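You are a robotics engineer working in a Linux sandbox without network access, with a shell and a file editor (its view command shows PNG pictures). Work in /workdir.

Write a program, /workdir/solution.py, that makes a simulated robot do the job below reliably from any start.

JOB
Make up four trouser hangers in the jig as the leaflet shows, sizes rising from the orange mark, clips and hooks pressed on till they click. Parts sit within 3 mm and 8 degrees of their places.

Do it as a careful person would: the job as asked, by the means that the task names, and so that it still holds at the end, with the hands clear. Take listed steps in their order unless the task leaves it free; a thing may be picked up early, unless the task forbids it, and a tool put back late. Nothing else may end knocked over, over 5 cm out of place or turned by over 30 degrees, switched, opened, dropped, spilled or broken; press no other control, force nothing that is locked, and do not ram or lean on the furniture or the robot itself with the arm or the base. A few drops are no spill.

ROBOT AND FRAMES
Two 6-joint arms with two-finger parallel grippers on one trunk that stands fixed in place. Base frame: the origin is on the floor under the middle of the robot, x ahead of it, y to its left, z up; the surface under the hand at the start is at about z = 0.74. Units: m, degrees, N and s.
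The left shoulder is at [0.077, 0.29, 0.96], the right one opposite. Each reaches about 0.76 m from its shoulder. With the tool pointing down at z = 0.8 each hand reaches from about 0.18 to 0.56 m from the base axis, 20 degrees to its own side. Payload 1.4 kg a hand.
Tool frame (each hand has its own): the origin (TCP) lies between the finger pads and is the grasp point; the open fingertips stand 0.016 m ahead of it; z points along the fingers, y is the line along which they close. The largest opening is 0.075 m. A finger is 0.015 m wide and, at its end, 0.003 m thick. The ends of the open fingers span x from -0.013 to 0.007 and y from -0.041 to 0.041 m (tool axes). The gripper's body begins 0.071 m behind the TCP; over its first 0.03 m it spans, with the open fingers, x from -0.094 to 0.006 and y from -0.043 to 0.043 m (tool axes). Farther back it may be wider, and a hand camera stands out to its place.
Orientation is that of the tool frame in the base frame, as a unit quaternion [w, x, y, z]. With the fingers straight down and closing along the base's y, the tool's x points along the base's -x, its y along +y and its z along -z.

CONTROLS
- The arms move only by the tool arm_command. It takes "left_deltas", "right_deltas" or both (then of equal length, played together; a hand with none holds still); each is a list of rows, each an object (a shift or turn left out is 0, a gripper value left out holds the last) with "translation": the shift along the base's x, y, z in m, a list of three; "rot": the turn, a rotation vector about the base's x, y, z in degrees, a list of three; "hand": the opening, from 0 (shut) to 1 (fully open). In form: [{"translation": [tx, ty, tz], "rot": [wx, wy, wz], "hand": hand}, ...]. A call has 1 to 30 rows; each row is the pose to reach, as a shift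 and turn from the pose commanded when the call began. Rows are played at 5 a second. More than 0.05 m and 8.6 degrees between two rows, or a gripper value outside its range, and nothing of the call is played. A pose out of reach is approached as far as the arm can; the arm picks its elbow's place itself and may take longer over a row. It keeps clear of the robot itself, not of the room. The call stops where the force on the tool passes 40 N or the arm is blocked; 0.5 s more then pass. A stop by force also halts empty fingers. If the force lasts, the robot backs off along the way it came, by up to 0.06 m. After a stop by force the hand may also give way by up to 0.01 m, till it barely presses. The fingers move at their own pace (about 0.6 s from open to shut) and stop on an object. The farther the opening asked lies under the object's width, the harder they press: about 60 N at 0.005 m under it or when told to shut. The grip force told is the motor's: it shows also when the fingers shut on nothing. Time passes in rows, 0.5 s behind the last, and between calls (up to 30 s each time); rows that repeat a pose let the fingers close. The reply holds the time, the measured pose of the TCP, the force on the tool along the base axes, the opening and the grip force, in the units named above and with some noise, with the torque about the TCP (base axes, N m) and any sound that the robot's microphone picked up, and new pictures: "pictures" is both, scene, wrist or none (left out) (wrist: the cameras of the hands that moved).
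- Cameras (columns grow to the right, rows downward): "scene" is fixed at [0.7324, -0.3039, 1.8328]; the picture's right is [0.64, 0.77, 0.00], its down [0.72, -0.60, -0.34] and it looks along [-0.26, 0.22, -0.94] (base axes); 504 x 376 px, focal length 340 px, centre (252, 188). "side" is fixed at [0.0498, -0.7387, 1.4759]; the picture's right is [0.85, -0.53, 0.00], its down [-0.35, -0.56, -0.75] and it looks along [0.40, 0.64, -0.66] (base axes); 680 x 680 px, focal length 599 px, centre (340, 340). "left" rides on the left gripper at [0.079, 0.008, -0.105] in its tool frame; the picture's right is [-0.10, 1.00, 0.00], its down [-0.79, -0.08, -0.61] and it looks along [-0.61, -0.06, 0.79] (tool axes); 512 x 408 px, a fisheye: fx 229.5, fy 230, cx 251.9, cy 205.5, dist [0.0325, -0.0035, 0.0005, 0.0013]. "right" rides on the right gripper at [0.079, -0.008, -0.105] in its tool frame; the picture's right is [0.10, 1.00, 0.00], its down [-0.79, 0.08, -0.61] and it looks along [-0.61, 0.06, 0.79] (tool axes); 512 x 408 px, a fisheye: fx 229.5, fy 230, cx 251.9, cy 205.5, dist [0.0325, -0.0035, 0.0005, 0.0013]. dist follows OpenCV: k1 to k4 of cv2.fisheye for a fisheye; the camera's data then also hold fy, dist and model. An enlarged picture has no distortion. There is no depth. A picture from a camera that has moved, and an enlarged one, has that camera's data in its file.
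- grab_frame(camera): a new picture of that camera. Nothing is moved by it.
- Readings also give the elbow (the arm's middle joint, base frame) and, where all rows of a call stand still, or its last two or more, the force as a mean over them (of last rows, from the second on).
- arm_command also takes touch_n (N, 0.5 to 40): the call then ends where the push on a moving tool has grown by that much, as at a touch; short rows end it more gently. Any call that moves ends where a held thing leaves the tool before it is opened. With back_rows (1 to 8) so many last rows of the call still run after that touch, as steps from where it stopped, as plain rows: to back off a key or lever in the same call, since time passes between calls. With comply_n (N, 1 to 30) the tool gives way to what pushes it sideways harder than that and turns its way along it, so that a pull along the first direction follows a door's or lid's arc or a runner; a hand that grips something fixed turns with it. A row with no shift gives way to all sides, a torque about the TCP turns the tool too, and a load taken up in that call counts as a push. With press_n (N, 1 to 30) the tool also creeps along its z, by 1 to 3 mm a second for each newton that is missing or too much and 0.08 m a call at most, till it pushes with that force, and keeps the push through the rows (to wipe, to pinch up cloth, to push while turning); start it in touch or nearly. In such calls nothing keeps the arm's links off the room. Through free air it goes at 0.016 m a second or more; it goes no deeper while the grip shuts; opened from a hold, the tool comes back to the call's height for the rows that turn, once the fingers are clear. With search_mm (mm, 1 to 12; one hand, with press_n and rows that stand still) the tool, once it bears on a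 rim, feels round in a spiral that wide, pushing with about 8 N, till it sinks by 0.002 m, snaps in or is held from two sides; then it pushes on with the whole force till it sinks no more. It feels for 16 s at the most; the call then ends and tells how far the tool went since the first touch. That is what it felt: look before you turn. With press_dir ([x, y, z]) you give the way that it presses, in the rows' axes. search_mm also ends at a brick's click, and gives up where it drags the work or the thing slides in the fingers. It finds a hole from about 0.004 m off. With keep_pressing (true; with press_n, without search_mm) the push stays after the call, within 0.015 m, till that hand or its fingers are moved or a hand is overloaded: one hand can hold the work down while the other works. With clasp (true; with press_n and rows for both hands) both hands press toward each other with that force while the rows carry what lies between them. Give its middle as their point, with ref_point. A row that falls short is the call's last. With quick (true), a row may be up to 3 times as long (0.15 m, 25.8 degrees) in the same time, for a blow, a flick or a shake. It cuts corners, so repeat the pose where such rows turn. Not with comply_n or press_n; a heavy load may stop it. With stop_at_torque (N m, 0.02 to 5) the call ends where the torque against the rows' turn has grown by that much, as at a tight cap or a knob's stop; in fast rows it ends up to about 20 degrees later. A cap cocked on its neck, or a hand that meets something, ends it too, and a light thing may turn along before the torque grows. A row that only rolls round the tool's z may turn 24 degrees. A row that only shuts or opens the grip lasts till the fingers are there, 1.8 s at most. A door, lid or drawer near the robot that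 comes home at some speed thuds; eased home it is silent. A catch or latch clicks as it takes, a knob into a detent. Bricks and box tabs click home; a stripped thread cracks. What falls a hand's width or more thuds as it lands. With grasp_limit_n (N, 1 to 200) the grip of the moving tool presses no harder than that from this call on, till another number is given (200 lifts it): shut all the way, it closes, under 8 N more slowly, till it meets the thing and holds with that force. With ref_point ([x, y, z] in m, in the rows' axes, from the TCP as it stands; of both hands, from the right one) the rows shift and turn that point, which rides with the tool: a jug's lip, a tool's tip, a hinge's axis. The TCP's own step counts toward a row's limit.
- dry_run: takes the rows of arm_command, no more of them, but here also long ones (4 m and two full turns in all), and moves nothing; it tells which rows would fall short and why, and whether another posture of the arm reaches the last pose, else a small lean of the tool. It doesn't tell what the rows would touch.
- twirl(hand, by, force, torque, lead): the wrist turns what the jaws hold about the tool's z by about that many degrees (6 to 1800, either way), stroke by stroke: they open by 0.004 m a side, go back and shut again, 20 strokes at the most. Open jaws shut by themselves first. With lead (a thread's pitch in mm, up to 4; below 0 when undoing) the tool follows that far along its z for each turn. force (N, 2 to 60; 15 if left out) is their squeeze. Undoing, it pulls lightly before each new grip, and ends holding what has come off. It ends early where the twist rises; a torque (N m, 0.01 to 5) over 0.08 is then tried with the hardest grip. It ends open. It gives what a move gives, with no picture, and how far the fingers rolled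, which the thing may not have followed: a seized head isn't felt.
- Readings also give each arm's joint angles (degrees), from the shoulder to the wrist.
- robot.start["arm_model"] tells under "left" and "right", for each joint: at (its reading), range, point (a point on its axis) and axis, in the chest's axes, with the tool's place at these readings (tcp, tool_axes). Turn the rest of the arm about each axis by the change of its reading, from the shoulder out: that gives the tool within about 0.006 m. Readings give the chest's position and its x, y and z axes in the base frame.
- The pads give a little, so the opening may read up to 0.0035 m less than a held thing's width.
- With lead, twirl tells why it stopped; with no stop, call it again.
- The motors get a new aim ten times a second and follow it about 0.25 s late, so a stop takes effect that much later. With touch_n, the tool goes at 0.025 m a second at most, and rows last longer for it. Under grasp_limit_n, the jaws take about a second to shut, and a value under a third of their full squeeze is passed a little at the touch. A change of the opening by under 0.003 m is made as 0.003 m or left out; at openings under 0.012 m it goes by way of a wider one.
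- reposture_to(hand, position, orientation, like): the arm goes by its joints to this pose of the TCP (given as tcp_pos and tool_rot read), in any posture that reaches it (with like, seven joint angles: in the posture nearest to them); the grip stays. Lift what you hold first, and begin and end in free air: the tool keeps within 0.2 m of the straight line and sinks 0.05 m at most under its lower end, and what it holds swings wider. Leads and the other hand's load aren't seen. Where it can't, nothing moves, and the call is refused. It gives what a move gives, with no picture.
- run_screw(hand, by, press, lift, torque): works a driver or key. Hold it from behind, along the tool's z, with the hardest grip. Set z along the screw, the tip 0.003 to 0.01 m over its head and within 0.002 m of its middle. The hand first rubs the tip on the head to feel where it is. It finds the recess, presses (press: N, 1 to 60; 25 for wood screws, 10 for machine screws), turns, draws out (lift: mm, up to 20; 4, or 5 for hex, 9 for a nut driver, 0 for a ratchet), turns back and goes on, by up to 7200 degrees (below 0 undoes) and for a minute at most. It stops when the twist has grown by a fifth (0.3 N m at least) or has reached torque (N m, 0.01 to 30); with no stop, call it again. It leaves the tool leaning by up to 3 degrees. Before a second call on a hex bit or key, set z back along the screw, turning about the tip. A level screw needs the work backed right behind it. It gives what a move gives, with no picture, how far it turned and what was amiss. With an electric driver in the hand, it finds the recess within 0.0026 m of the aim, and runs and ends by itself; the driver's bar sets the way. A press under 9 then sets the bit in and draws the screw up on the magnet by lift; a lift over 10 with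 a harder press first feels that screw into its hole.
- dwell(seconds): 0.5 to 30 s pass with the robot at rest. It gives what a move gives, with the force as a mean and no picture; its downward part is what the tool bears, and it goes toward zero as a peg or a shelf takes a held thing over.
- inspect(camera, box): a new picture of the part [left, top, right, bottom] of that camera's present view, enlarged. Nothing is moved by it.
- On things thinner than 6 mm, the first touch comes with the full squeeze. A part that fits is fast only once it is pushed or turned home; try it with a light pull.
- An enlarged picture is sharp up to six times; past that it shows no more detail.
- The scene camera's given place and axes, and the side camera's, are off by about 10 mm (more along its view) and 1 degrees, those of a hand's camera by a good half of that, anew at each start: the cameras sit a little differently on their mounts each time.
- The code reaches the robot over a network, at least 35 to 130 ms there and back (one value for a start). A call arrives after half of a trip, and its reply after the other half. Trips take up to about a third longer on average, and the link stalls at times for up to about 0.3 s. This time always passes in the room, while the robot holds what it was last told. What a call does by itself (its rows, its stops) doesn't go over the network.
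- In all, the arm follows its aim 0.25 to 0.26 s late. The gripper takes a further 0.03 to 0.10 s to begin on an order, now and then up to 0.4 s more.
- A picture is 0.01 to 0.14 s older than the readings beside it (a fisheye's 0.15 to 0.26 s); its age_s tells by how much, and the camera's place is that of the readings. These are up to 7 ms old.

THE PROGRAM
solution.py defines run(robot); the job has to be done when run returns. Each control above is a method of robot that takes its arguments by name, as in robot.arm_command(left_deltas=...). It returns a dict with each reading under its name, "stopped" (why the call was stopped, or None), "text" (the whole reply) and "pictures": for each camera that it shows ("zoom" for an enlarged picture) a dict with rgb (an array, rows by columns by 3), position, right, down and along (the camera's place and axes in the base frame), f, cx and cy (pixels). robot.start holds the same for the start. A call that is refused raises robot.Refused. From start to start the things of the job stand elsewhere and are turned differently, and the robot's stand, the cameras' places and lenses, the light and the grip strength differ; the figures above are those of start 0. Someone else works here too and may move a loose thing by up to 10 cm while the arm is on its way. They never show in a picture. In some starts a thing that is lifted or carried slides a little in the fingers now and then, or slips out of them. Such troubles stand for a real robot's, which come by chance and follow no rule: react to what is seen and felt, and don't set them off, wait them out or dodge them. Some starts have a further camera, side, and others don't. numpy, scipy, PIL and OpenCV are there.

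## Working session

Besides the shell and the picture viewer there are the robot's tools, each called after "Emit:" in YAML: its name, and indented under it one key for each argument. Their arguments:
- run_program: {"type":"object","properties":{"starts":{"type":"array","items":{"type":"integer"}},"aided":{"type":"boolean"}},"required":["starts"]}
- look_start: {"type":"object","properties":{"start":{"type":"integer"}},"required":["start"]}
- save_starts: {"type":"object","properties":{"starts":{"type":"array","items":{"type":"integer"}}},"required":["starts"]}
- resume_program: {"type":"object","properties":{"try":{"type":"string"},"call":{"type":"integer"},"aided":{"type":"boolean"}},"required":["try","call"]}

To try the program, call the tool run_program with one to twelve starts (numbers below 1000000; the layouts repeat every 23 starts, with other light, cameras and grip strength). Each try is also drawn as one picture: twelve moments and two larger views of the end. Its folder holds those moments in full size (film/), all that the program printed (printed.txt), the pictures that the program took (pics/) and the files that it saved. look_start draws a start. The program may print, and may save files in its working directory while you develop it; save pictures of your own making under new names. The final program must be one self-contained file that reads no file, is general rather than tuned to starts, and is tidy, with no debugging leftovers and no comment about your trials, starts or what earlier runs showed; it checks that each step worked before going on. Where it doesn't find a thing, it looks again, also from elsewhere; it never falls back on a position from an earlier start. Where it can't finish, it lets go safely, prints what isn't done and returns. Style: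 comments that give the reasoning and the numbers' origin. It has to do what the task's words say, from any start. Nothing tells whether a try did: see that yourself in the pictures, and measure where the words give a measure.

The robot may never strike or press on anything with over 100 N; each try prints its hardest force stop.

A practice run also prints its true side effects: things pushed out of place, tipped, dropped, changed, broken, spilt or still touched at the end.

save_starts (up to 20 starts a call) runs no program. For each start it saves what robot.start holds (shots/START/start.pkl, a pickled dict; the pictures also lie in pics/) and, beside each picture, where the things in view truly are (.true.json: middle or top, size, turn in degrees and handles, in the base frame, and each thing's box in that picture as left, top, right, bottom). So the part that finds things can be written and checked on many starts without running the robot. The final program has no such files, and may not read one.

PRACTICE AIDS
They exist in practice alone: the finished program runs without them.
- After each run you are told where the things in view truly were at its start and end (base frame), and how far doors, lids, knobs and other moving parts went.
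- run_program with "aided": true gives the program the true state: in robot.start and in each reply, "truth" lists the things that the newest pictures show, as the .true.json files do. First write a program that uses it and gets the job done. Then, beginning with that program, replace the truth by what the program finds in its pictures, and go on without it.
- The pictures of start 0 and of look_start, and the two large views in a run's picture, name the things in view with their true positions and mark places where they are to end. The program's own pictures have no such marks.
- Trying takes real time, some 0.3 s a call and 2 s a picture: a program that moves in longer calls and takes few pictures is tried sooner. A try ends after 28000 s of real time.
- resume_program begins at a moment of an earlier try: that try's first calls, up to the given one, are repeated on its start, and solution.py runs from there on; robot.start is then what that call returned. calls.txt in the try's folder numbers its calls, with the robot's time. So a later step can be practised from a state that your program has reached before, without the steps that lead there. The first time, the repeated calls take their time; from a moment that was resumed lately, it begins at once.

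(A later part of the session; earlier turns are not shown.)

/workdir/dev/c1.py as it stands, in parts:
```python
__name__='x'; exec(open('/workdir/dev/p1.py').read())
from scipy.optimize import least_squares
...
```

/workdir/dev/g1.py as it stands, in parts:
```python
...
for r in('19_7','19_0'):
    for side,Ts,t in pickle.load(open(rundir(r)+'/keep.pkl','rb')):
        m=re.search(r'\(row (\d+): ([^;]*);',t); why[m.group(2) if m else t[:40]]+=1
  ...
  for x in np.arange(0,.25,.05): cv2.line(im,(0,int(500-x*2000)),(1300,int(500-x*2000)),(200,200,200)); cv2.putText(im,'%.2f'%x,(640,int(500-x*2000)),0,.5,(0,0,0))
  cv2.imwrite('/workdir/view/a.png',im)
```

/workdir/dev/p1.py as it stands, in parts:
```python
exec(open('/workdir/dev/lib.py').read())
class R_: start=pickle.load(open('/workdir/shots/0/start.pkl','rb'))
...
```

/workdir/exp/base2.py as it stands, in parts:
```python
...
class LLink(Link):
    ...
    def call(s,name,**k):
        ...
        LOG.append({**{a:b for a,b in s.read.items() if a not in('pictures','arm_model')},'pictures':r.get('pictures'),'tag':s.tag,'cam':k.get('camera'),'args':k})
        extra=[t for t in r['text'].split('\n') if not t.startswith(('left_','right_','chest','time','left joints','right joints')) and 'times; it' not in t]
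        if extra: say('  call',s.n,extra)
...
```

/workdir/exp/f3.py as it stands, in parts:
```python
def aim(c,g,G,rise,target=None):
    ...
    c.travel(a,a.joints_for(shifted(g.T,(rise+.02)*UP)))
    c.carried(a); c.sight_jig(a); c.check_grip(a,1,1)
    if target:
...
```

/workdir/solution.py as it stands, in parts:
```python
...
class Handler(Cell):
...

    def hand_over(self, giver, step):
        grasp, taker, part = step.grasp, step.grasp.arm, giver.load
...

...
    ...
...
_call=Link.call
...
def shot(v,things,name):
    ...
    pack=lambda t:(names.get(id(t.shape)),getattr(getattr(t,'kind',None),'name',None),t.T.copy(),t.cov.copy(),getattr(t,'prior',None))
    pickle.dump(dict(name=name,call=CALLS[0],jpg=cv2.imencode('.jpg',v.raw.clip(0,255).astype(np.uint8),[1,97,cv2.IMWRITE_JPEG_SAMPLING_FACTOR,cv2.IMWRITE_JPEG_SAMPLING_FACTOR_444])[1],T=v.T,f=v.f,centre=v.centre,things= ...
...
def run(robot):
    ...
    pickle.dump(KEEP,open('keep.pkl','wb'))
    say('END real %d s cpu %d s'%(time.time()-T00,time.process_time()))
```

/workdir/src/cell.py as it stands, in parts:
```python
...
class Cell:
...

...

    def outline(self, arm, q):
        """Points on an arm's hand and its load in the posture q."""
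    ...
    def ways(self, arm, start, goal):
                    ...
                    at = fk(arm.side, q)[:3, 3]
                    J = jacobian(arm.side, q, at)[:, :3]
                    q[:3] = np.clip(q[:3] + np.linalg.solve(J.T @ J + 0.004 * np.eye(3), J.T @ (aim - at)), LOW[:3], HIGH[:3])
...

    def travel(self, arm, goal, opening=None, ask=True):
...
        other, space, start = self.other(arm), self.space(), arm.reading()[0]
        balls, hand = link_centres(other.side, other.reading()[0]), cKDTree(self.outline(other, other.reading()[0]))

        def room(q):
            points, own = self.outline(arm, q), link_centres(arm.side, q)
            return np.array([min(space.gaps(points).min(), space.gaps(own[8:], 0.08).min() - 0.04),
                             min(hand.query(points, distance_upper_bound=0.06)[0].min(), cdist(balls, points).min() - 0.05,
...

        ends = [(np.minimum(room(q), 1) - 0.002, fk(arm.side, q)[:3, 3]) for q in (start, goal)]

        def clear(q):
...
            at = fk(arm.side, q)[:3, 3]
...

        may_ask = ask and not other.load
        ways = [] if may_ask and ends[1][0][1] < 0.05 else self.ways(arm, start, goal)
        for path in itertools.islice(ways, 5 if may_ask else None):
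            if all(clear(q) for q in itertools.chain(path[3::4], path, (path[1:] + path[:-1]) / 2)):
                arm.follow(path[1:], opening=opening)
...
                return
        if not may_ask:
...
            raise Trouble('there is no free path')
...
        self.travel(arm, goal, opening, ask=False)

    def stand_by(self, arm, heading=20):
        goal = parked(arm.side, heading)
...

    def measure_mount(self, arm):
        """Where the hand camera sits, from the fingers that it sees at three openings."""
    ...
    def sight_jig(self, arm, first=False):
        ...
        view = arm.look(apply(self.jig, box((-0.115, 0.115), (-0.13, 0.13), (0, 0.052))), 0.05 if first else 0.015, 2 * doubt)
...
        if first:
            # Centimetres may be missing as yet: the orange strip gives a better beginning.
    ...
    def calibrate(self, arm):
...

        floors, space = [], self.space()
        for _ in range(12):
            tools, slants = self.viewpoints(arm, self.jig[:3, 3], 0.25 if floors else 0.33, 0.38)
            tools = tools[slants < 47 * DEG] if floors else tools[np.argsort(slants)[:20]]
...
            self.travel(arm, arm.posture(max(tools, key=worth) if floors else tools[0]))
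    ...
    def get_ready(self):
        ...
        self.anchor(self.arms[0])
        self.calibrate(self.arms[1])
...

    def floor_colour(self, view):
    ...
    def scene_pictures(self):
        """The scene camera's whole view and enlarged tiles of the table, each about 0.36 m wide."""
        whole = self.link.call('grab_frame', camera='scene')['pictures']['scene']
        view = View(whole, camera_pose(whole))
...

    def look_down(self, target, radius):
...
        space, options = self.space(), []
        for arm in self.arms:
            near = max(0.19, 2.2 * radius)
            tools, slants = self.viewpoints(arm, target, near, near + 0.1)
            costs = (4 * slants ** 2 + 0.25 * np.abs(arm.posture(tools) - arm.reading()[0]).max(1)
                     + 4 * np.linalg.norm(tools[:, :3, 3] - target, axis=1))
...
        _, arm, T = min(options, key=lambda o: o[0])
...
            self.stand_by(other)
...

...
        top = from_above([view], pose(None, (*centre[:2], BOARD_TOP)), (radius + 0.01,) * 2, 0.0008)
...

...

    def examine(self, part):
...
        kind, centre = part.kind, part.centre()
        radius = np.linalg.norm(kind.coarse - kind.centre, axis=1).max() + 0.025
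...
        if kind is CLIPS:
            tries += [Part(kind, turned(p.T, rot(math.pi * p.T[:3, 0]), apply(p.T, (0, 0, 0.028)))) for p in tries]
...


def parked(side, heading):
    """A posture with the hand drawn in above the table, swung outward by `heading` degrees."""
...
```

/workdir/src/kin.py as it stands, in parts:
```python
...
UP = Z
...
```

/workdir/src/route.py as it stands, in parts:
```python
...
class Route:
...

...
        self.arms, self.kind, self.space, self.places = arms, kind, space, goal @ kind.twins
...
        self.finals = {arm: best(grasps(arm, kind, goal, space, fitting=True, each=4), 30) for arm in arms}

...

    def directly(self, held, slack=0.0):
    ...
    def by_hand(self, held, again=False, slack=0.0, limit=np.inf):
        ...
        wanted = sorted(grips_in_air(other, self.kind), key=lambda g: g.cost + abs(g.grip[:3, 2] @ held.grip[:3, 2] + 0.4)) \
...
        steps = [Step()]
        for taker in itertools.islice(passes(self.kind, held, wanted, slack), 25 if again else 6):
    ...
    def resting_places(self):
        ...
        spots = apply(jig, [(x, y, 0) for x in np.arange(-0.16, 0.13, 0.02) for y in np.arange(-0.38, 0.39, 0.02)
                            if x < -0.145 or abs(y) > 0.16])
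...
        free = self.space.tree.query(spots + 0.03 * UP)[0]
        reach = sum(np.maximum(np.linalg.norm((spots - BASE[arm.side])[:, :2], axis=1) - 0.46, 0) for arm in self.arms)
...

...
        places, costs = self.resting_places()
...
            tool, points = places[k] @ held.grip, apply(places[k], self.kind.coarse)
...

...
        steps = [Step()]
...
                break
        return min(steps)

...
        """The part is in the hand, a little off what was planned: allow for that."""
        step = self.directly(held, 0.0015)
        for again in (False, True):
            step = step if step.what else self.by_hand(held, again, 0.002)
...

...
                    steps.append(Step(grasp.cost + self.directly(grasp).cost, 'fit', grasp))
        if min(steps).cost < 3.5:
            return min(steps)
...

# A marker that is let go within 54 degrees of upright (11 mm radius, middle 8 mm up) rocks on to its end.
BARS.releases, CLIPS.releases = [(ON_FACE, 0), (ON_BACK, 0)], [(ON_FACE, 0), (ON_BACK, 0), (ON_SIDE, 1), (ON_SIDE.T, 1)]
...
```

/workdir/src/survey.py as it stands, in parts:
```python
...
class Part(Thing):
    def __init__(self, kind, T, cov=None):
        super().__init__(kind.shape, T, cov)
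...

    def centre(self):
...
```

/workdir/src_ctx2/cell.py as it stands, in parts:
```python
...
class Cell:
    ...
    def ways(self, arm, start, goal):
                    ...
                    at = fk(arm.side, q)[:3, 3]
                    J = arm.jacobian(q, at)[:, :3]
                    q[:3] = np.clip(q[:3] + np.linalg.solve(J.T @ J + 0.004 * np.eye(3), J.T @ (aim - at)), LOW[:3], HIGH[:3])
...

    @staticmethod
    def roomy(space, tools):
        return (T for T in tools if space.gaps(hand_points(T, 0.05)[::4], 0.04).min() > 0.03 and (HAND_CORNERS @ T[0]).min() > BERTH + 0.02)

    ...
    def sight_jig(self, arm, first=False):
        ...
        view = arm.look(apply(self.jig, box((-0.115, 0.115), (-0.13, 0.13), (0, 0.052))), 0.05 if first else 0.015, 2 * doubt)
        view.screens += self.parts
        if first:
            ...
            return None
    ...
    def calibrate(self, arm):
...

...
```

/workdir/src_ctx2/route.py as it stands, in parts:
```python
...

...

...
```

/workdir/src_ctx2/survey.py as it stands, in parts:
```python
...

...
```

```bash
cd /workdir && python3 - <<'E'
exec(open('/workdir/dev/ed.py').read())
# ---- route.py
sub('src/route.py',"""    def __init__(self, arms, kind, goal, space):
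        self.arms, self.kind, self.space, self.places = arms, kind, space, goal @ kind.twins
        self.finals = {arm: best(grasps(arm, kind, goal, space, fitting=True, each=4), 30) for arm in arms}
""",'''    def __init__(self, arms, kind, goal, space, failed, dice):
        self.arms, self.kind, self.space, self.places = arms, kind, space, goal @ kind.twins
        self.failed, self.dice = failed, dice
        self.finals = {arm: best(grasps(arm, kind, goal, space, fitting=True, each=4), 30) for arm in arms}

    def ranked(self, found):
        """Grasps by their cost, with a surcharge on those that are like one that has failed."""
        def cost(g):
            alike = (f.arm is g.arm and f.hold is g.hold and np.linalg.norm(f.grip - g.grip) < 0.6 for f in self.failed)
            return g.cost + 2 * sum(alike)
        return sorted((Grasp(g.arm, g.hold, g.T, g.grip, g.opening, cost(g)) for g in found), key=lambda g: g.cost)
''',
"            if again else self.finals[other]\n","            if again else self.ranked(self.finals[other])\n",
"""            if x < -0.145 or abs(y) > 0.16])
""","""            if x < -0.145 or abs(y) > 0.16])
        spots = spots[spots[:, 0] > 0.27]
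""")
between('src/route.py','    def by_table','# A marker that','''    def layings(self, held):
        """Ways to lay a held part down on a free spot, the easiest first."""
        places, costs = self.resting_places()
        costs = costs + awkwardness(held.arm, places @ held.grip) + self.dice.random(len(costs))
        opening = held.hold.width + 0.012
        for k in np.argsort(costs)[:600]:
            tool, points = places[k] @ held.grip, apply(places[k], self.kind.coarse)
            if np.isfinite(costs[k]) and self.space.tree.query(points)[0].min() > 0.007 and (ground(self.space.jig, points) == BOARD_TOP).all():
                lift = max(0, BOARD_TOP + 0.0015 - hand_points(tool, opening)[TIPS, 2].min()) * UP
                if lift[2] < 0.005 and self.space.room(shifted(tool, lift), opening) > 0 and berth(held.arm.side, held.arm.posture(tool)) > 0.005:
                    yield Step(8 + costs[k], 'lay', Grasp(held.arm, held.hold, shifted(tool, lift), held.grip, opening, 0), places[k])

    def by_table(self, held):
        """Lay the part down so that, if possible, the next grasp leads to the goal."""
        steps = [Step()]
        for step in itertools.islice(self.layings(held), 8):
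            onward = self.first_grasp(come_to_rest(self.kind, step.place, self.space.jig), may_lay=False).cost
            steps.append(Step(step.cost + min(onward, 20), 'lay', step.grasp, step.place))
            if onward < 1.5 * len(steps):
                break
        return min(steps)

    def next_step(self, held):
        """The part is in the hand, a little off what was planned: allow for that."""
        step = self.directly(held, 0.0015)
        for again in (False, True):
            step = step if step.what else self.by_hand(held, again, 0.002)
        return step if step.what else self.by_table(held)

    def first_grasp(self, T, may_lay=True, must_lay=False):
        """How to take up the part from the pose T."""
        kind, space, steps = self.kind, self.space, [Step()]
        for arm in self.arms if not must_lay else ():
            found = grasps(arm, kind, T, space, fitting=True, onward=lambda grips: awkwardness(arm, self.places[:, None] @ grips).min(0))
            for grasp in self.ranked(best(found, 40)):
                if grasp.cost < min(steps).cost:
                    steps.append(Step(grasp.cost + self.directly(grasp).cost, 'fit', grasp))
        if min(steps).cost < 3.5:
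            return min(steps)
        picks = self.ranked(g for arm in self.arms for g in best(grasps(arm, kind, T, space, each=4 if kind in MARKERS else 2), 25))
        picks = picks or self.ranked(best(last_resorts(self.arms, kind, T, space), 10))
        for again in (False, True) if not must_lay else ():
            for grasp in picks[:8] if again else picks:
                left = min(steps).cost - grasp.cost
                if left > (7 if again else 3):
                    steps.append(Step(grasp.cost + self.by_hand(grasp, again, limit=left).cost, 'pass', grasp))
        if may_lay and min(steps).cost == np.inf:
            steps += [Step(grasp.cost + next(self.layings(grasp), Step()).cost, 'lay', grasp) for grasp in picks[:12]]
        return min(steps)


def come_to_rest(kind, T, jig):
    """Where a part will be after it is let go at T, just above the board."""
    part = Part(kind, T)
    if kind in MARKERS and T[2, 2] > 0.7:
        part.T = turned(T, rot(unit(np.cross(T[:3, 2], UP)) * math.acos(min(T[2, 2], 1))), part.centre())
    part.let_rest(jig)
    return part.T


''')
# ---- cell.py
between('src/cell.py','    def travel','    def stand_by','''    def travel(self, arm, goal, opening=None, ask=True):
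        """Take an arm to the posture `goal` on a path that touches nothing. With `ask` the other arm may make way."""
        other, space, start = self.other(arm), self.space(), arm.reading()[0]
        balls, hand = link_centres(other.side, other.reading()[0]), cKDTree(self.outline(other, other.reading()[0]))

        def room(q):
            points, own = self.outline(arm, q), link_centres(arm.side, q)
            return np.array([min(space.gaps(points).min(), space.gaps(own[8:], 0.08).min() - 0.04),
                             min(hand.query(points, distance_upper_bound=0.06)[0].min(), cdist(balls, points).min() - 0.05,
                                 cdist(own, hand.data).min() - 0.05, cdist(balls, own).min() - 0.09), berth(arm.side, q)])

        ends = [(np.minimum(room(q), 1) - 0.002, fk(arm.side, q)[:3, 3]) for q in (start, goal)]

        def clear(q):
            # 18 mm from things, 40 mm from the other arm and 8 mm from the berth, but less near an end that is closer.
            at = fk(arm.side, q)[:3, 3]
            return (room(q) > np.min([[0.018, 0.04, 0.008]] + [gap + 0.15 * np.linalg.norm(at - end) for gap, end in ends], 0)).all()

        may_ask = ask and not other.load
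        ways = [] if may_ask and ends[1][0][1] < 0.05 else self.ways(arm, start, goal)
        for path in itertools.islice(ways, 5 if may_ask else None):
            if all(clear(q) for q in itertools.chain(path[3::4], path, (path[1:] + path[:-1]) / 2)):
                arm.follow(path[1:], opening=opening)
                if np.abs(arm.reading()[0] - goal).max() > 5 * DEG:
                    raise Trouble(f'the {arm.side} arm fell short')
                return
        if not may_ask:
            say('nopath', arm.side, start / DEG, goal / DEG, [gap * 1000 for gap, _ in ends])  #D
            raise Trouble('there is no free path')
        self.stand_by(other, 20 if abs(other.reading()[0][0] - parked(other.side, 20)[0]) > 4 * DEG else 70)
        self.travel(arm, goal, opening, ask=False)

''')
sub('src/cell.py',"J = arm.jacobian(q, at)","J = jacobian(arm.side, q, at)","(HAND_CORNERS @ T[0]).min() > BERTH + 0.02","(HAND_CORNERS @ T[0]).min() > 0.21",
"        KEEP.append(dict(side=arm.side, read=arm.reading(), seen=inv(self.jig) @ view.T, jig=self.jig, cov=view.cov, q=quality, nominal=arm.nominal_mount, errors=arm.errors.copy()))  #D\n","",
"        view.screens += self.parts\n","        view.screens += self.screens(arm)[1:]\n",
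"    def outline(self",'''    def screens(self, arm, but=None):
        """What may hide things from an arm's camera, besides its own hand."""
        other = self.other(arm)
        return [Thing(JIG, self.jig), *other.hand_things(other.tool()), *(p for p in self.parts if p is not but)]

    def outline(self''')
between('src/cell.py','    def look_down','def parked','''    def look_down(self, target, radius):
        """A hand camera's picture of a round patch, from as straight above as an arm gets, and that arm."""
        space, options = self.space(), []
        for arm in self.arms:
            near = max(0.19, 2.2 * radius)
            tools, slants = self.viewpoints(arm, target, near, near + 0.1)
            costs = (4 * slants ** 2 + 0.25 * np.abs(arm.posture(tools) - arm.reading()[0]).max(1)
                     + 4 * np.linalg.norm(tools[:, :3, 3] - target, axis=1))
            options += [(costs[k], arm, tools[k]) for k in itertools.islice((k for k in np.argsort(costs) if roomy(space, tools[k])), 1)]
        if not options:
            raise Trouble('no hand camera gets a view of a place')
        _, arm, T = min(options, key=lambda o: o[0])
        other = self.other(arm)
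        sight = np.linspace(target, apply(T, arm.mount()[:3, 3]), 8)
        if cdist(sight, np.vstack([self.outline(other, other.reading()[0]), link_centres(other.side, other.reading()[0])])).min() < radius + 0.03:
            self.stand_by(other)
        self.travel(arm, arm.posture(T), 0.06)
        return arm.look(target + np.array(lathe([(radius, 0)], 8)), 0.005), arm

    def finds_in(self, view, centre, radius, kinds, most):
        """Loose parts that a hand camera's picture may show round a point."""
        top = from_above([view], pose(None, (*centre[:2], BOARD_TOP)), (radius + 0.01,) * 2, 0.0008)
        coarse = top.ground[::4, ::4]
        behind_hand = view.hidden(coarse.reshape(-1, 3)).reshape(coarse.shape[:2]).astype(np.uint8)
        top.balance, top.screens = view.balance, view.screens
        allowed = top.covered & (cv2.resize(cv2.dilate(behind_hand, None), top.covered.shape[::-1]) == 0)
        return find_parts(top, self.jig, kinds, allowed, most)

    def is_known(self, part, but=None):
        return any(p.kind is part.kind and p is not but and np.linalg.norm(p.centre() - part.centre()) < 0.012
                   and overlap(part, p) > 0.5 for p in self.parts)

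    def examine(self, part):
        """Look at a loose part from close by and settle how it lies. Tells whether it is there."""
        kind, centre = part.kind, part.centre()
        radius = np.linalg.norm(kind.coarse - kind.centre, axis=1).max() + 0.025
        view, arm = self.look_down(centre, radius)
        tries = [Part(kind, part.T)] + [p for p in self.finds_in(view, centre, radius, [kind], 4) if np.linalg.norm(p.centre() - centre) < 0.03]
        if kind is CLIPS:
            tries += [Part(kind, turned(p.T, rot(math.pi * p.T[:3, 0]), apply(p.T, (0, 0, 0.028)))) for p in tries]
        view.screens += self.screens(arm, part)
        for each in tries:
            each.doubt((2, 2, 1.5), (2, 2, 1) if kind is BARS else 4)
            fit = Fit(each)
            each.score = (fit.observe(view, each, each.likeness(view.balance), need=0.2) + fit.support) / 2 * (not self.is_known(each, part))
        winner = max(tries, key=lambda p: p.score + 0.03 * (p is tries[0]))
        say('examine', kind.name, np.round([100 * p.score for p in tries]), (winner.centre() - centre) * 1000, 'at', apply(inv(self.jig), winner.centre()) * 1000, winner.T[2, :3]); shot(view, [winner], 'exam')  #D
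        part.T, part.cov, part.score = winner.T, winner.cov, winner.score
        return part.score > 0.38

    def lacking(self):
        return [kind for kind in KINDS if sum(p.kind is kind for p in self.parts) < kind.count]

    def search(self, near=None):
        """Go over the table with the hand cameras until no part is missing, beginning at a point or along the edges."""
        spots = apply(self.jig, box((-0.19, 0.15, -0.02), np.linspace(-0.425, 0.425, 6), (0,)))
        if near is not None:
            spots = sorted([np.r_[near[:2], BOARD_TOP], *spots], key=lambda spot: np.linalg.norm(spot - near))
        for spot in spots:
            if not self.lacking():
                return
            radius = 0.17 if BARS in self.lacking() else 0.135
            for part in self.finds_in(self.look_down(spot, radius)[0], spot, radius, self.lacking(), 10):
                if part.score > 0.38 and part.kind in self.lacking() and not self.is_known(part):
                    say('candidate', part.kind.name, round(part.score, 2))  #D
                    if self.examine(part):
                        self.parts.append(part)

    def take_stock(self):
        """Have a close look at what the scene camera left in doubt, and search for what it did not show."""
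        for part in [p for p in self.parts if p.score < 0.5]:
            if not self.examine(part):
                self.parts.remove(part)
        self.search()


def roomy(space, T):
    return space.gaps(hand_points(T, 0.06)[::4], 0.04).min() > 0.03 and (HAND_CORNERS @ T[0]).min() > 0.21


''')
between('src/cell.py','    @staticmethod\n    def roomy','    def measure_mount','')
sub('src/cell.py',"            tools = list(itertools.islice(self.roomy(self.space(), tools[tools[:, 2, 3] > BOARD_TOP + 0.11]), 15))",
"            tools = list(itertools.islice((T for T in tools if T[2, 3] > BOARD_TOP + 0.11 and roomy(space, T)), 15))",
"        floors = []\n","        floors, space = [], self.space()\n",
"        self.calibrate(self.arms[1])\n","        self.calibrate(self.arms[1])\n        self.take_stock()\n")
sub('src/survey.py',"        self.kind = kind\n","        self.kind, self.score, self.troubles = kind, 0.0, 0\n")
E
cat > src/job.py <<'E'

# ---------------------------------------------------------------- handling the parts
class Lost(Trouble):
    """A part is not where it was thought to be."""

    def __init__(self, part, how):
        super().__init__(f'a {part.kind.name} {how}')
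        self.part = part


def refit(view, part, need=0.3):
    """Fit a part within its doubt or, if that is clearly better, within three times as much. Tells whether it is seen."""
    tries = [Part(part.kind, part.T, part.cov * wider) for wider in (1, 9)]
    for each in tries:
        each.score = Fit(each).observe(view, each, each.likeness(view.balance), need=need)
    winner = tries[tries[1].score > tries[0].score + 0.06]
    say('fit', part.kind.name, np.round([100 * p.score for p in tries]), (winner.centre() - part.centre()) * 1000, pose_error(winner.T, part.T)[3:] / DEG, tag=1); shot(view, [winner], None)  #D
    part.T, part.cov = winner.T, winner.cov
    return winner.score >= need


class Handler(Cell):
    def __init__(self, robot):
        super().__init__(robot)
        self.failed = []

    def way_out(self, arm, T, opening, length=0.045):
        """The shift by which an open hand at T gets clear with the most room; it also comes in that way."""
        space, back, options = self.space(), -T[:3, 2], [(1, 0.02 * UP)]
        level = unit(back * [1, 1, 0] + 0.3 * T[:3, 0] * [1, 1, 0])
        for cost, way in enumerate((unit(UP + back), UP, back, unit(back - T[:3, 0]), unit(level + 0.2 * UP), unit(0.2 * UP - level))):
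            end = shifted(T, length * way)
            if arm.ease(end) > 0 and berth(arm.side, arm.posture(end)) > -0.002:
                room = min(space.room(shifted(T, share * length * way), opening) for share in (0.15, 0.3, 0.5, 0.75, 1))
                free = space.gaps(hand_points(end, opening)).min()
                options.append((0.0001 * cost - min(room, 0.002) - 0.1 * min(free, 0.015), length * way))
        return min(options, key=lambda o: o[0])[1]

    def watch(self, arm, part):
        """Refit a part to a new picture of a hand camera, taking the camera's place as right."""
        view = arm.look(apply(part.T, part.shape.corners), 0.012)
        view.screens += self.screens(arm, part)
        return refit(view, part)

    def carried(self, arm):
        arm.load.T = arm.tool() @ inv(arm.held.grip)
        return arm.load

    def check_grip(self, arm, mm=2.0, degrees=4.0):
        """Is the part still in the fingers, and how does it sit?"""
        part, gap = self.carried(arm), arm.get('finger_gap')
        part.doubt((mm, 0.5, mm), degrees, arm.tool()[:3, :3], apply(arm.tool(), (0, 0, 0.0085)))
        if gap < 0.0008 or not (self.watch(arm, part) or gap > max(arm.held.hold.width - 0.004, 0.002)):
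            arm.load = None
            raise Lost(part, 'has left the fingers')
        arm.held.grip = inv(part.T) @ arm.tool()

    def close_on(self, part, grasp, T):
        arm = grasp.arm
        arm.line(T)
        arm.settle(T, 0.0011, 2)
        if np.linalg.norm(pose_error(arm.tool(), T)[:3]) > 0.005:
            raise Trouble('the hand did not get to its grasp')
        gap = arm.grip(0, 50)
        say('closed', gap, grasp.hold.width, pose_error(arm.tool(), T) * U, arm.get('wrist_force'))  #D
        # The pads give by up to 3.5 mm.
        if not max(grasp.hold.width - 0.0045, 0.0008) < gap < grasp.hold.width + 0.003:
            raise Trouble('the fingers did not close on the part as planned')
        arm.load, arm.held = part, grasp

    def pick(self, part, grasp):
        arm, planned = grasp.arm, part.T
        self.failed.append(grasp)
        self.travel(arm, arm.joints_for(shifted(grasp.T, self.way_out(arm, grasp.T, grasp.opening))), grasp.opening)
        part.doubt((1.5, 1.5, 0.8), 0.7 if part.kind is BARS else 1.5)
        if not self.watch(arm, part):
            raise Lost(part, 'is not where it was')
        moved = part.T @ inv(planned)
        yaw = 0 if grasp.hold.round and abs(planned[2, :3] @ grasp.hold.axis) > 0.9 else math.atan2(moved[1, 0], moved[0, 0])
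        self.close_on(part, grasp, pose(rz(yaw) @ grasp.T[:3, :3], apply(moved, grasp.T[:3, 3])))
        arm.line(shifted(arm.tool(), 0.035 * UP))
        self.check_grip(arm, 2, 1.5 if part.kind is BARS else 4)
        self.failed.pop()

    def hand_over(self, giver, step):
        grasp, taker, part = step.grasp, step.grasp.arm, giver.load
        self.failed.append(grasp)
        self.travel(giver, giver.joints_for(step.place @ giver.held.grip))
        self.travel(taker, taker.joints_for(self.carried(giver).T @ backed(grasp.grip, 0.035)), grasp.opening)
        part.doubt(2.5, 2)
        if not self.watch(taker, part):
            raise Trouble('the part is not seen in the other hand')
        self.close_on(part, grasp, part.T @ grasp.grip)
        giver.load = None
        giver.grip(giver.held.hold.width + 0.012)
        giver.line(backed(giver.tool(), 0.04))
        self.check_grip(taker)
        self.failed.pop()

    def let_go(self, arm, opening):
        self.carried(arm)
        arm.load = None
        arm.grip(opening)
        arm.line(shifted(arm.tool(), self.way_out(arm, arm.tool(), opening)))

    def lay_down(self, arm, step):
        part = arm.load
        self.travel(arm, arm.joints_for(shifted(step.grasp.T, 0.035 * UP)))
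        arm.line(step.grasp.T)
        self.let_go(arm, step.grasp.opening)
        part.T = come_to_rest(part.kind, part.T, self.jig)

    def recover(self, trouble):
        """After a step has gone wrong: free the empty hands, see what the others hold, and find what is lost."""
        lost = [trouble.part] if isinstance(trouble, Lost) else []
        for arm in self.arms:
            if arm.load:
                try:
                    self.check_grip(arm)
                except Lost as loss:
                    lost.append(loss.part)
        for arm in self.arms:
            if not arm.load:
                self.back_off(arm)
        for part in lost:
            self.parts.remove(part)
            self.search(part.centre())

    def back_off(self, arm):
        """Take an empty hand out from among things."""
        other = self.other(arm)
        opening = arm.get('finger_gap') + 0.01 * (arm.get('grip_force') > 5)
        arm.grip(opening)
        if other.load and np.linalg.norm(arm.tool()[:3, 3] - other.tool()[:3, 3]) < 0.15:
            arm.line(backed(arm.tool(), 0.035 if arm.ease(backed(arm.tool(), 0.035)) > 0 else 0))
        elif self.space().gaps(hand_points(arm.tool(), opening)).min() < 0.008:
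            arm.line(shifted(arm.tool(), self.way_out(arm, arm.tool(), opening)))

E
cat > src/main.py <<'E'

# ---------------------------------------------------------------- the job
class Entry:
    """How a kind of part goes into its seat.

    At `mouth` mm above the seat it would strike a rim if it were off, and at `drop` mm the hand stops lowering it.
    `doubt` is how far off the aim may be and `catch` how much the fit forgives: across and along the bar (mm),
    and about the upright (degrees).
    """

    def __init__(self, mouth, drop, doubt, catch):
        self.mouth, self.drop = mouth / 1000, drop / 1000
        self.doubt, self.catch = (np.array(v) * [0.001, 0.001, DEG] for v in (doubt, catch))


BARS.entry = Entry(12, 0, (1.2, 1.5, 1.2), (2, 2, 1))
# The fingers would stand on the bar's bumps, so a clip slides the last 10 mm by itself.
CLIPS.entry = Entry(41, 10, (2.2, 0, 0), (1.8, 9, 9))
HOOKS.entry = Entry(14, 1.5, (1.3, 1.3, 0), (0.9, 0.9, 90))
for each in MARKERS:
    each.entry = Entry(17, 2.5, (1.3, 1.3, 0), (1, 1, 90))


class Seat:
    """A place in the jig (mm in its frame), and the part that has been fitted there."""

    def __init__(self, name, kind, jig, place, bar=None):
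        self.name, self.kind, self.bar, self.part = name, kind, bar, None
        self.T = jig @ pose(None, np.array(place) / 1000)

    def offset(self, part):
        """How far a part's middle is from its place (m), and by what angle it is turned."""
        T = nearest(self.T @ self.kind.twins, part.T)
        turn = pose_error(part.T, T)[3:] * [1, 1, self.kind not in MARKERS]
        return np.linalg.norm(part.centre() - apply(T, self.kind.centre)), np.linalg.norm(turn)


def seats_of(jig):
    """All seats in the leaflet's order. Within a step the far hanger comes first, as the hands lean toward the robot.

    The orange mark is at the jig's near edge; the sizes are yellow 2Y, green 4Y, blue 6Y and red 8Y.
    """
    slots = {4: 90, 3: 30, 2: -30, 1: -90}
    bars = {n: Seat(f'bar {n}', BARS, jig, (x, 0, 40)) for n, x in slots.items()}
    return [*bars.values(),
            *(Seat(f'{side} clip {n}', CLIPS, jig, (x, y, 17.5), bars[n]) for side, y in (('left', 75), ('right', -75)) for n, x in slots.items()),
            *(Seat(MARKERS[n - 1].name, MARKERS[n - 1], jig, (x, 0, 61), bars[n]) for n, x in slots.items()),
            *(Seat(f'hook {n}', HOOKS, jig, (x, 0, 64), bars[n]) for n, x in slots.items())]


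class Job(Handler):
    def __init__(self, robot):
        super().__init__(robot)
        self.seats = []

    def loose(self):
        return [p for p in self.parts if all(p is not seat.part for seat in self.seats)]

    def route(self, part, seat):
        return Route(self.arms, part.kind, shifted(seat.T, part.kind.entry.drop * UP), self.space(part), self.failed, self.dice)

    def pick_cost(self, part, space):
        return min((g.cost for arm in self.arms for g in best(grasps(arm, part.kind, part.T, space), 4)), default=20)

    def take_up(self, part, seat, must_lay=False):
        """Look at a part and pick it up so that it can go on to its seat."""
        part.troubles += 1
        if not self.examine(part):
            raise Lost(part, 'is not where it was')
        step = self.route(part, seat).first_grasp(part.T, must_lay=must_lay)
        dump(self, part, seat)  #D
        if not step.what:
            raise Trouble(f'no hand can take a {part.kind.name} as it lies')
        say('route', step.what, round(step.cost, 1), desc(step.grasp))  #D
        self.pick(part, step.grasp)
        part.troubles -= 1
        return step.grasp.arm

    def bring_out(self):
        """Move parts out from behind the jig that could not be reached over the hangers later."""
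        for part in self.loose():
            own = [seat for seat in self.seats if seat.kind is part.kind]
            later = Space(self.jig, [Part(seat.kind, seat.T) for seat in self.seats[:self.seats.index(own[-1])]], part)
            cost = self.pick_cost(part, later)
            if cost > 4 and (cost == 20 or self.pick_cost(part, Space(self.jig, [], part)) < cost - 1.5):
                say('=== bring out', part.kind.name, round(cost, 1))  #D
                for _ in range(3):
                    try:
                        arm = self.holder() or self.take_up(part, own[0], must_lay=True)
                        self.put_aside(arm, own[0])
                        break
                    except Trouble as trouble:
                        self.cope(trouble)
                        if part not in self.parts:
                            break

    def put_aside(self, arm, seat):
        step = self.route(arm.load, seat).by_table(arm.held)
        if not step.what:
            raise Trouble('there is no free spot to lay a part on')
        self.lay_down(arm, step)

    def holder(self):
        return next((arm for arm in self.arms if arm.load), None)

    def cope(self, trouble):
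        for _ in range(3):
            say('TROUBLE', trouble, tag=2)  #D
            try:
                return self.recover(trouble)
            except Trouble as more:
                trouble = more

    def fill(self, seat):
        """Take step after step, each from what is seen and felt then, until the seat has its part."""
        say('===', seat.name)  #D
        self.failed.clear()
        for _ in range(25):
            try:
                self.advance(seat)
            except Trouble as trouble:
                self.cope(trouble)
            if seat.part:
                return
        raise Trouble(f'the {seat.name} could not be fitted')

    def advance(self, seat):
        arm = self.holder()
        if not arm:
            if not any(p.kind is seat.kind for p in self.loose()):
                self.search()
            choice = [p for p in self.loose() if p.kind is seat.kind]
            if not choice:
                raise Trouble(f'no {seat.kind.name} is to be found')
            self.take_up(min(choice, key=lambda p: self.pick_cost(p, self.space(p)) + 2 * p.troubles), seat)
        elif arm.load.kind is not seat.kind:
            self.put_aside(arm, next(s for s in self.seats if s.kind is arm.load.kind))
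        else:
            step = self.route(arm.load, seat).next_step(arm.held)
            say('step', step.what, round(step.cost, 1), step.what and desc(step.grasp))  #D
            if step.what == 'fit':
                self.fit(arm, seat, step.grasp)
            elif step.what == 'pass':
                self.hand_over(arm, step)
            elif step.what == 'lay':
                self.lay_down(arm, step)
            else:
                raise Trouble('a held part can neither be fitted nor laid down')

    def aim(self, arm, seat):
        """The tool pose that would put the held part in its seat, from pictures taken just above it."""
        part = self.carried(arm)
        view = self.sight_jig(arm)
        # What the calibration leaves over, in this posture, is made up for by moving the goal.
        here = arm.camera() @ inv(view.T) if view else np.eye(4)
        self.check_grip(arm, 1, 0.7 if part.kind is BARS else 1.5)
        mouth = apply(seat.T, part.kind.entry.mouth * UP)
        if seat.bar:
            bar = Part(BARS, here @ seat.bar.T)
            bar.doubt((0.5, 0.8, 0.4), (0.1, 0.5, 0.15))
            view = arm.look(mouth + [[0, -0.035, -0.015], [0, 0.035, -0.015], [0, 0, 0.005]], 0.012)
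            view.screens += self.screens(arm, seat.bar.part)
            refit(view, bar)
            here = bar.T @ inv(seat.bar.T)
        return nearest(shifted(seat.T, apply(here, mouth) - mouth) @ part.kind.twins @ arm.held.grip, arm.tool())

    def thread(self, arm, T):
        """Lower the held part toward the tool pose T. Where it stands on a rim, lift it and try the likeliest spot left."""
        entry, goal = arm.load.kind.entry, T @ inv(arm.held.grip)
        spots = np.vstack([np.zeros(3), self.dice.normal(size=(400, 3)) * 1.3])
        chances = np.exp(-0.5 * (spots ** 2) @ (entry.doubt > 0))
        spots *= entry.doubt

        def off():
            return pose_error(self.carried(arm).T, goal)

        for _ in range(12):
            x, y, yaw = spots[np.argmax(chances)]
            aimed = nudged(goal, np.array([x, y, 0, 0, 0, yaw])) @ arm.held.grip
            above = shifted(aimed, (entry.mouth + 0.004) * UP)
            arm.line(above)
            arm.settle(above, entry.catch[0] / 2, 5)
            arm.line(shifted(aimed, entry.mouth * UP))
            tried = off()[[0, 1, 5]]
            arm.line(shifted(aimed, (entry.mouth - 0.008) * UP))
            say('hop', np.array([x * 1000, y * 1000, yaw / DEG]), tried * [1000, 1000, 57], round(1000 * (off()[2] - entry.mouth), 1), arm.get('wrist_force'))  #D
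            # On a rim the arm's give lets the reading sink by 2 mm, with some 5 N.
            if off()[2] < entry.mouth - 0.0045:
                arm.line(shifted(aimed, entry.drop * UP))
                say('down', off() * U, arm.get('wrist_force'))  #D
                if off()[2] < entry.drop + 0.004:
                    return
            arm.line(above)
            chances *= 1 - 0.9 * np.exp(-0.5 * (((spots - tried) / entry.catch) ** 2).sum(1))
        raise Trouble(f'a {arm.load.kind.name} does not go in')

    def fit(self, arm, seat, grasp):
        part, entry, clicks = arm.load, seat.kind.entry, self.link.clicks
        self.travel(arm, arm.joints_for(shifted(grasp.T, (entry.mouth - entry.drop + 0.012) * UP)))
        self.thread(arm, self.aim(arm, seat))
        if part.kind is HOOKS and self.link.clicks == clicks:
            arm.press(apply(inv(arm.held.grip), (0, 0, 0.014)))
        self.let_go(arm, grasp.opening)
        part.T = nearest(seat.T @ part.kind.twins, part.T)
        part.doubt((1.2, 1.5, 1.5), (0.7, 1, 0.5) if part.kind is BARS else (2, 2, 4))
        seen = self.watch(arm, part)
        distance, angle = seat.offset(part)
        say('seated', seen, round(distance * 1000, 1), round(angle / DEG, 1), self.link.clicks - clicks)  #D
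        if self.link.clicks == clicks:
            if not seen:
                raise Lost(part, 'is not in its seat')
            if distance > 0.0045 or angle > 7 * DEG:
                raise Trouble(f'the {seat.name} is not well seated')
            if part.kind is CLIPS:
                self.press_clip(arm, seat)
            if part.kind in (CLIPS, HOOKS) and self.link.clicks == clicks:
                raise Trouble(f'the {seat.name} has not clicked')
        seat.part, part.T = part, seat.T

    def press_clip(self, arm, seat):
        """Push a clip home with the shut fingertips, which wedge between its two tabs."""
        tip, others = np.array([0.001, 0, 0.016]), Space(self.jig, [s.part for s in self.seats if s.part])
        tools = np.concatenate([pose(rz(yaw * DEG) @ DOWN, apply(seat.T, (0, 0, 0.053))) @ LEANS for yaw in range(-60, 61, 15)]) @ pose(None, -tip)
        costs = awkwardness(arm, tools, 0) + 0.5 * np.abs(tools[:, 0, 1]) + 0.3 * np.linalg.norm(tools - arm.tool(), axis=(1, 2))
        T = next((tools[k] for k in np.argsort(costs) if np.isfinite(costs[k]) and others.room(tools[k], 0) > 0), None)
        if T is None:
            raise Trouble('there is no room to press a clip')
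        touching = next(up for up in np.arange(0.015, -0.02, -0.0005)
                        if CLIPS.tree.query(hand_points(inv(seat.T) @ shifted(T, up * UP), 0))[0].min() < 0.0012)
        self.travel(arm, arm.joints_for(shifted(T, (touching + 0.018) * UP)), 0)
        arm.settle(shifted(T, (touching + 0.006) * UP), 0.001)
        arm.line(shifted(T, (touching - 0.001) * UP))
        say('poke', round(touching * 1000, 1), desc(Grasp(arm, CLIPS.holds[0], T, 0, 0, 0)), arm.get('wrist_force'))  #D
        arm.press(tip)
        arm.line(shifted(T, (touching + 0.025) * UP))

    def make_up(self):
        self.get_ready()
        self.seats = seats_of(self.jig)
        self.bring_out()
        for seat in self.seats:
            self.fill(seat)

    def leave(self):
        """Lay down what is still held and draw both hands back."""
        for arm in self.arms:
            try:
                if arm.load:
                    self.put_aside(arm, next(s for s in self.seats if s.kind is arm.load.kind))
                self.stand_by(arm)
            except Trouble as trouble:
                print(f'The {arm.side} hand is not clear: {trouble}.')


def run(robot):
    job = Job(robot)
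    try:
        job.make_up()
        print('Four hangers are made up.')
    except Trouble as trouble:
        missing = ', '.join(seat.name for seat in job.seats if not seat.part) or 'all of the job'
        print(f'Stopped, as {trouble}. Not done: {missing}.')
    job.leave()
    final_look(job)  #D
E
cat > exp/dbg.py <<'E'


import pickle, time, traceback, sys
NP=[0]; CALLS=[0]; T00=time.time(); KEEP=[]
np.set_printoptions(precision=1,suppress=True,linewidth=170,legacy='1.25')
U=np.array([1000,1000,1000,57.3,57.3,57.3])
def who():
    f=sys._getframe(2); n=[]
    while f and len(n)<2:
        if f.f_code.co_name not in('refit','watch'): n.append(f.f_code.co_name)
        f=f.f_back
    return {'check_grip':'held','pick':'pre','hand_over':'offer','aim':'target','fit':'after'}.get(n[0],n[0])
def say(*a,tag=0):
    if tag==1: a=(who(),)+a[1:]
    if tag==2: a=a+('<'.join(f.name for f in traceback.extract_tb(a[1].__traceback__)[::-1]),)
    with open('out.txt','a') as f: f.write(f'c{CALLS[0]} p{NP[0]+1} '+' '.join(' '.join(str(x) for x in a).split()).replace('[ ','[').replace(' ]',']').replace('. ',' ').replace('.]',']').replace(', ',' ')+'\n')
_call=Link.call
def _logged(s,name,**k):
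    r=_call(s,name,**k); CALLS[0]+=1
    extra=[t for t in r['text'].split('\n') if t and not t.startswith(('left_','right_','chest','time','left joints','right joints')) and 'times; it' not in t]
    if extra and name not in('grab_frame','dry_run'): say('  !',str(extra)[:200])
    return r
Link.call=_logged
def shot(v,things,name):
    NP[0]+=1; name=name or who()
    names={id(v):k for k,v in dict(JIG=JIG,BAR=BAR,CLIP=CLIP,MARKER=MARKER,HOOK=HOOK,F0=FINGERS[0],F1=FINGERS[1],PALM=PALM).items()}
    pack=lambda t:(names.get(id(t.shape)),getattr(getattr(t,'kind',None),'name',None),t.T.copy(),t.cov.copy(),getattr(t,'prior',None))
    pickle.dump(dict(name=name,call=CALLS[0],jpg=cv2.imencode('.jpg',v.raw.clip(0,255).astype(np.uint8),[1,97,cv2.IMWRITE_JPEG_SAMPLING_FACTOR,cv2.IMWRITE_JPEG_SAMPLING_FACTOR_444])[1],T=v.T,f=v.f,centre=v.centre,things=[pack(t) for t in things],screens=[pack(t) for t in v.screens if t not in things],balance=getattr(v,'balance',None)),open(f'v{NP[0]:03d}.pkl','wb'))
def dump(job,part,seat):
    pickle.dump(dict(jig=job.jig,parts=[(p.kind.name,p.T) for p in job.parts],part=job.parts.index(part),seat=seat.T,errors=[a.errors for a in job.arms],
        held=[a.load and (part.kind.holds.index(a.held.hold),a.held.grip) for a in job.arms],q=[a.reading()[0] for a in job.arms]),open(f'd{CALLS[0]:04d}.pkl','wb'))
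def final_look(job):
    p=job.link.enlarge('scene',job.scene,apply(job.jig,box((-.115,.115),(-.13,.13),(0,.15))),.01)
    shot(View(p,job.scene),[],'end')
if 'run' in globals(): main=run
def run(robot):
    try: main(robot)
    except Exception: say('CRASH',traceback.format_exc()); print('CRASH')
    pickle.dump(KEEP,open('keep.pkl','wb'))
    say('END real %d s cpu %d s'%(time.time()-T00,time.process_time()))
E
cat > dev/v.py <<'E'
exec(open('/workdir/dev/lib.py').read())
# usage: v.py cols scale run_start:1,2,3-5 ...   (env G=gamma, N=1 no overlay)
if os.path.exists('/workdir/view/a.png'): os.remove('/workdir/view/a.png')
ims=[]
for a in sys.argv[3:]:
    r,n=a.split(':')
    for k in n.split(','):
        k=[len(glob.glob(rundir(r)+'/v*.pkl'))] if k=='e' else [int(x) for x in k.split('-')]
        for i in range(k[0],k[-1]+1):
            v=replay(r,i); im=draw(v,[] if os.environ.get('N') else [t for t in v.things if t.shape],float(os.environ.get('G',.75)),400,float(sys.argv[2]))
            cv2.putText(im,f'{r}:{i} {v.name}',(4,14),0,.5,(255,0,255),1); ims.append(im)
mont(ims,int(sys.argv[1]),'/workdir/view/a.png')
E
sed -i "s/'kin fit parts arm survey plan route'/'kin fit parts arm survey plan route cell job main'/" dev/lib.py
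cat > dev/p3.py <<'E'
__name__='x'; exec(open('/workdir/dev/p1.py').read())
dice=np.random.default_rng(0)
for s in eval(sys.argv[1]):
    J,P=layout(s); o=''; t0=time.time(); job=Job(R_); job.jig,job.parts,job.seats=J,P,seats_of(J)
    for p in P:
        own=[x for x in job.seats if x.kind is p.kind]
        cost=job.pick_cost(p,Space(J,[Part(x.kind,x.T) for x in job.seats[:job.seats.index(own[-1])]],p))
        if cost>4 and(cost==20 or job.pick_cost(p,Space(J,[],p))<cost-1.5):
            r=job.route(p,own[0]); st=r.first_grasp(p.T,must_lay=True); o+=' out:'+p.kind.name[:2]+'%.0f'%st.cost
            if st.what: p.T=come_to_rest(p.kind,r.by_table(st.grasp).place,J)
    for n,seat in enumerate(job.seats):
        o+=' |'*(n%4==0); C=[p for p in job.loose() if p.kind is seat.kind]
        if not C: o+=' none'; continue
        p=min(C,key=lambda p:job.pick_cost(p,job.space(p))); o+=' '
        for k in range(3):
            r=job.route(p,seat); st=r.first_grasp(p.T)
            if not st.what: o+='FAIL'; break
            o+=st.grasp.arm.side[0].upper()+{'fit':'','pass':'p','lay':'~'}[st.what]+'%.0f'%st.cost
            if st.what!='lay': break
            p.T=come_to_rest(p.kind,r.by_table(st.grasp).place,J)
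        p.T=seat.T; seat.part=p
    print(s,o,'t',round(time.time()-t0),flush=True)
E
./build.sh && (timeout 500 python3 dev/p3.py "[11,7,9]" & timeout 500 python3 dev/p3.py "[0,20,6]"; wait) 2>&1 | tail -12
```

```text
0  | L2 L1 L0 L0 | R3 Rp3 Rp3 Rp3 | Rp4 Lp3 Rp3 Rp6 | R1 R0 R0 R1 | Rp6 Lp7 Lp7 Rp8 t 21
11  | L0 L0 L0 L0 | Rp3 R3 Lp3 Rp3 | Rp4 Rp3 Rp4 Lp4 | R0 R0 R1 R0 | Lp7 Lp7 L~12Lp6 Lp7 t 40
20  out:gr16 out:ho16 | R1 L1 L0 L0 | L2 Rp4 Rp4 R2 | Rp5 Rp4 R4 Rp5 | R1 R1 R0 R0 | Lp7 Lp8 Lp6 L~11L3 t 54
7  out:cl12 | R0 L0 L0 L0 | Rp3 R3 R4 Rp6 | Rp4 Rp4 Rp5 Rp5 | R2 R0 R0 R0 | Lp6 Lp5 Rp6 Lp6 t 39
6  | L1 L0 L0 L2 | Rp3 R2 Rp3 Rp3 | Rp6 Rp5 Rp4 R7 | R0 R0 R0 R0 | Lp7 Lp5 Rp6 Lp9 t 39
9  out:cl14 | L0 L0 L0 L0 | R2 R3 R3 Rp4 | Rp3 Rp5 R4 Rp7 | L0 R~14R0 R0 R0 | Lp5 L~10Lp6 Lp8 Lp8 t 58
```

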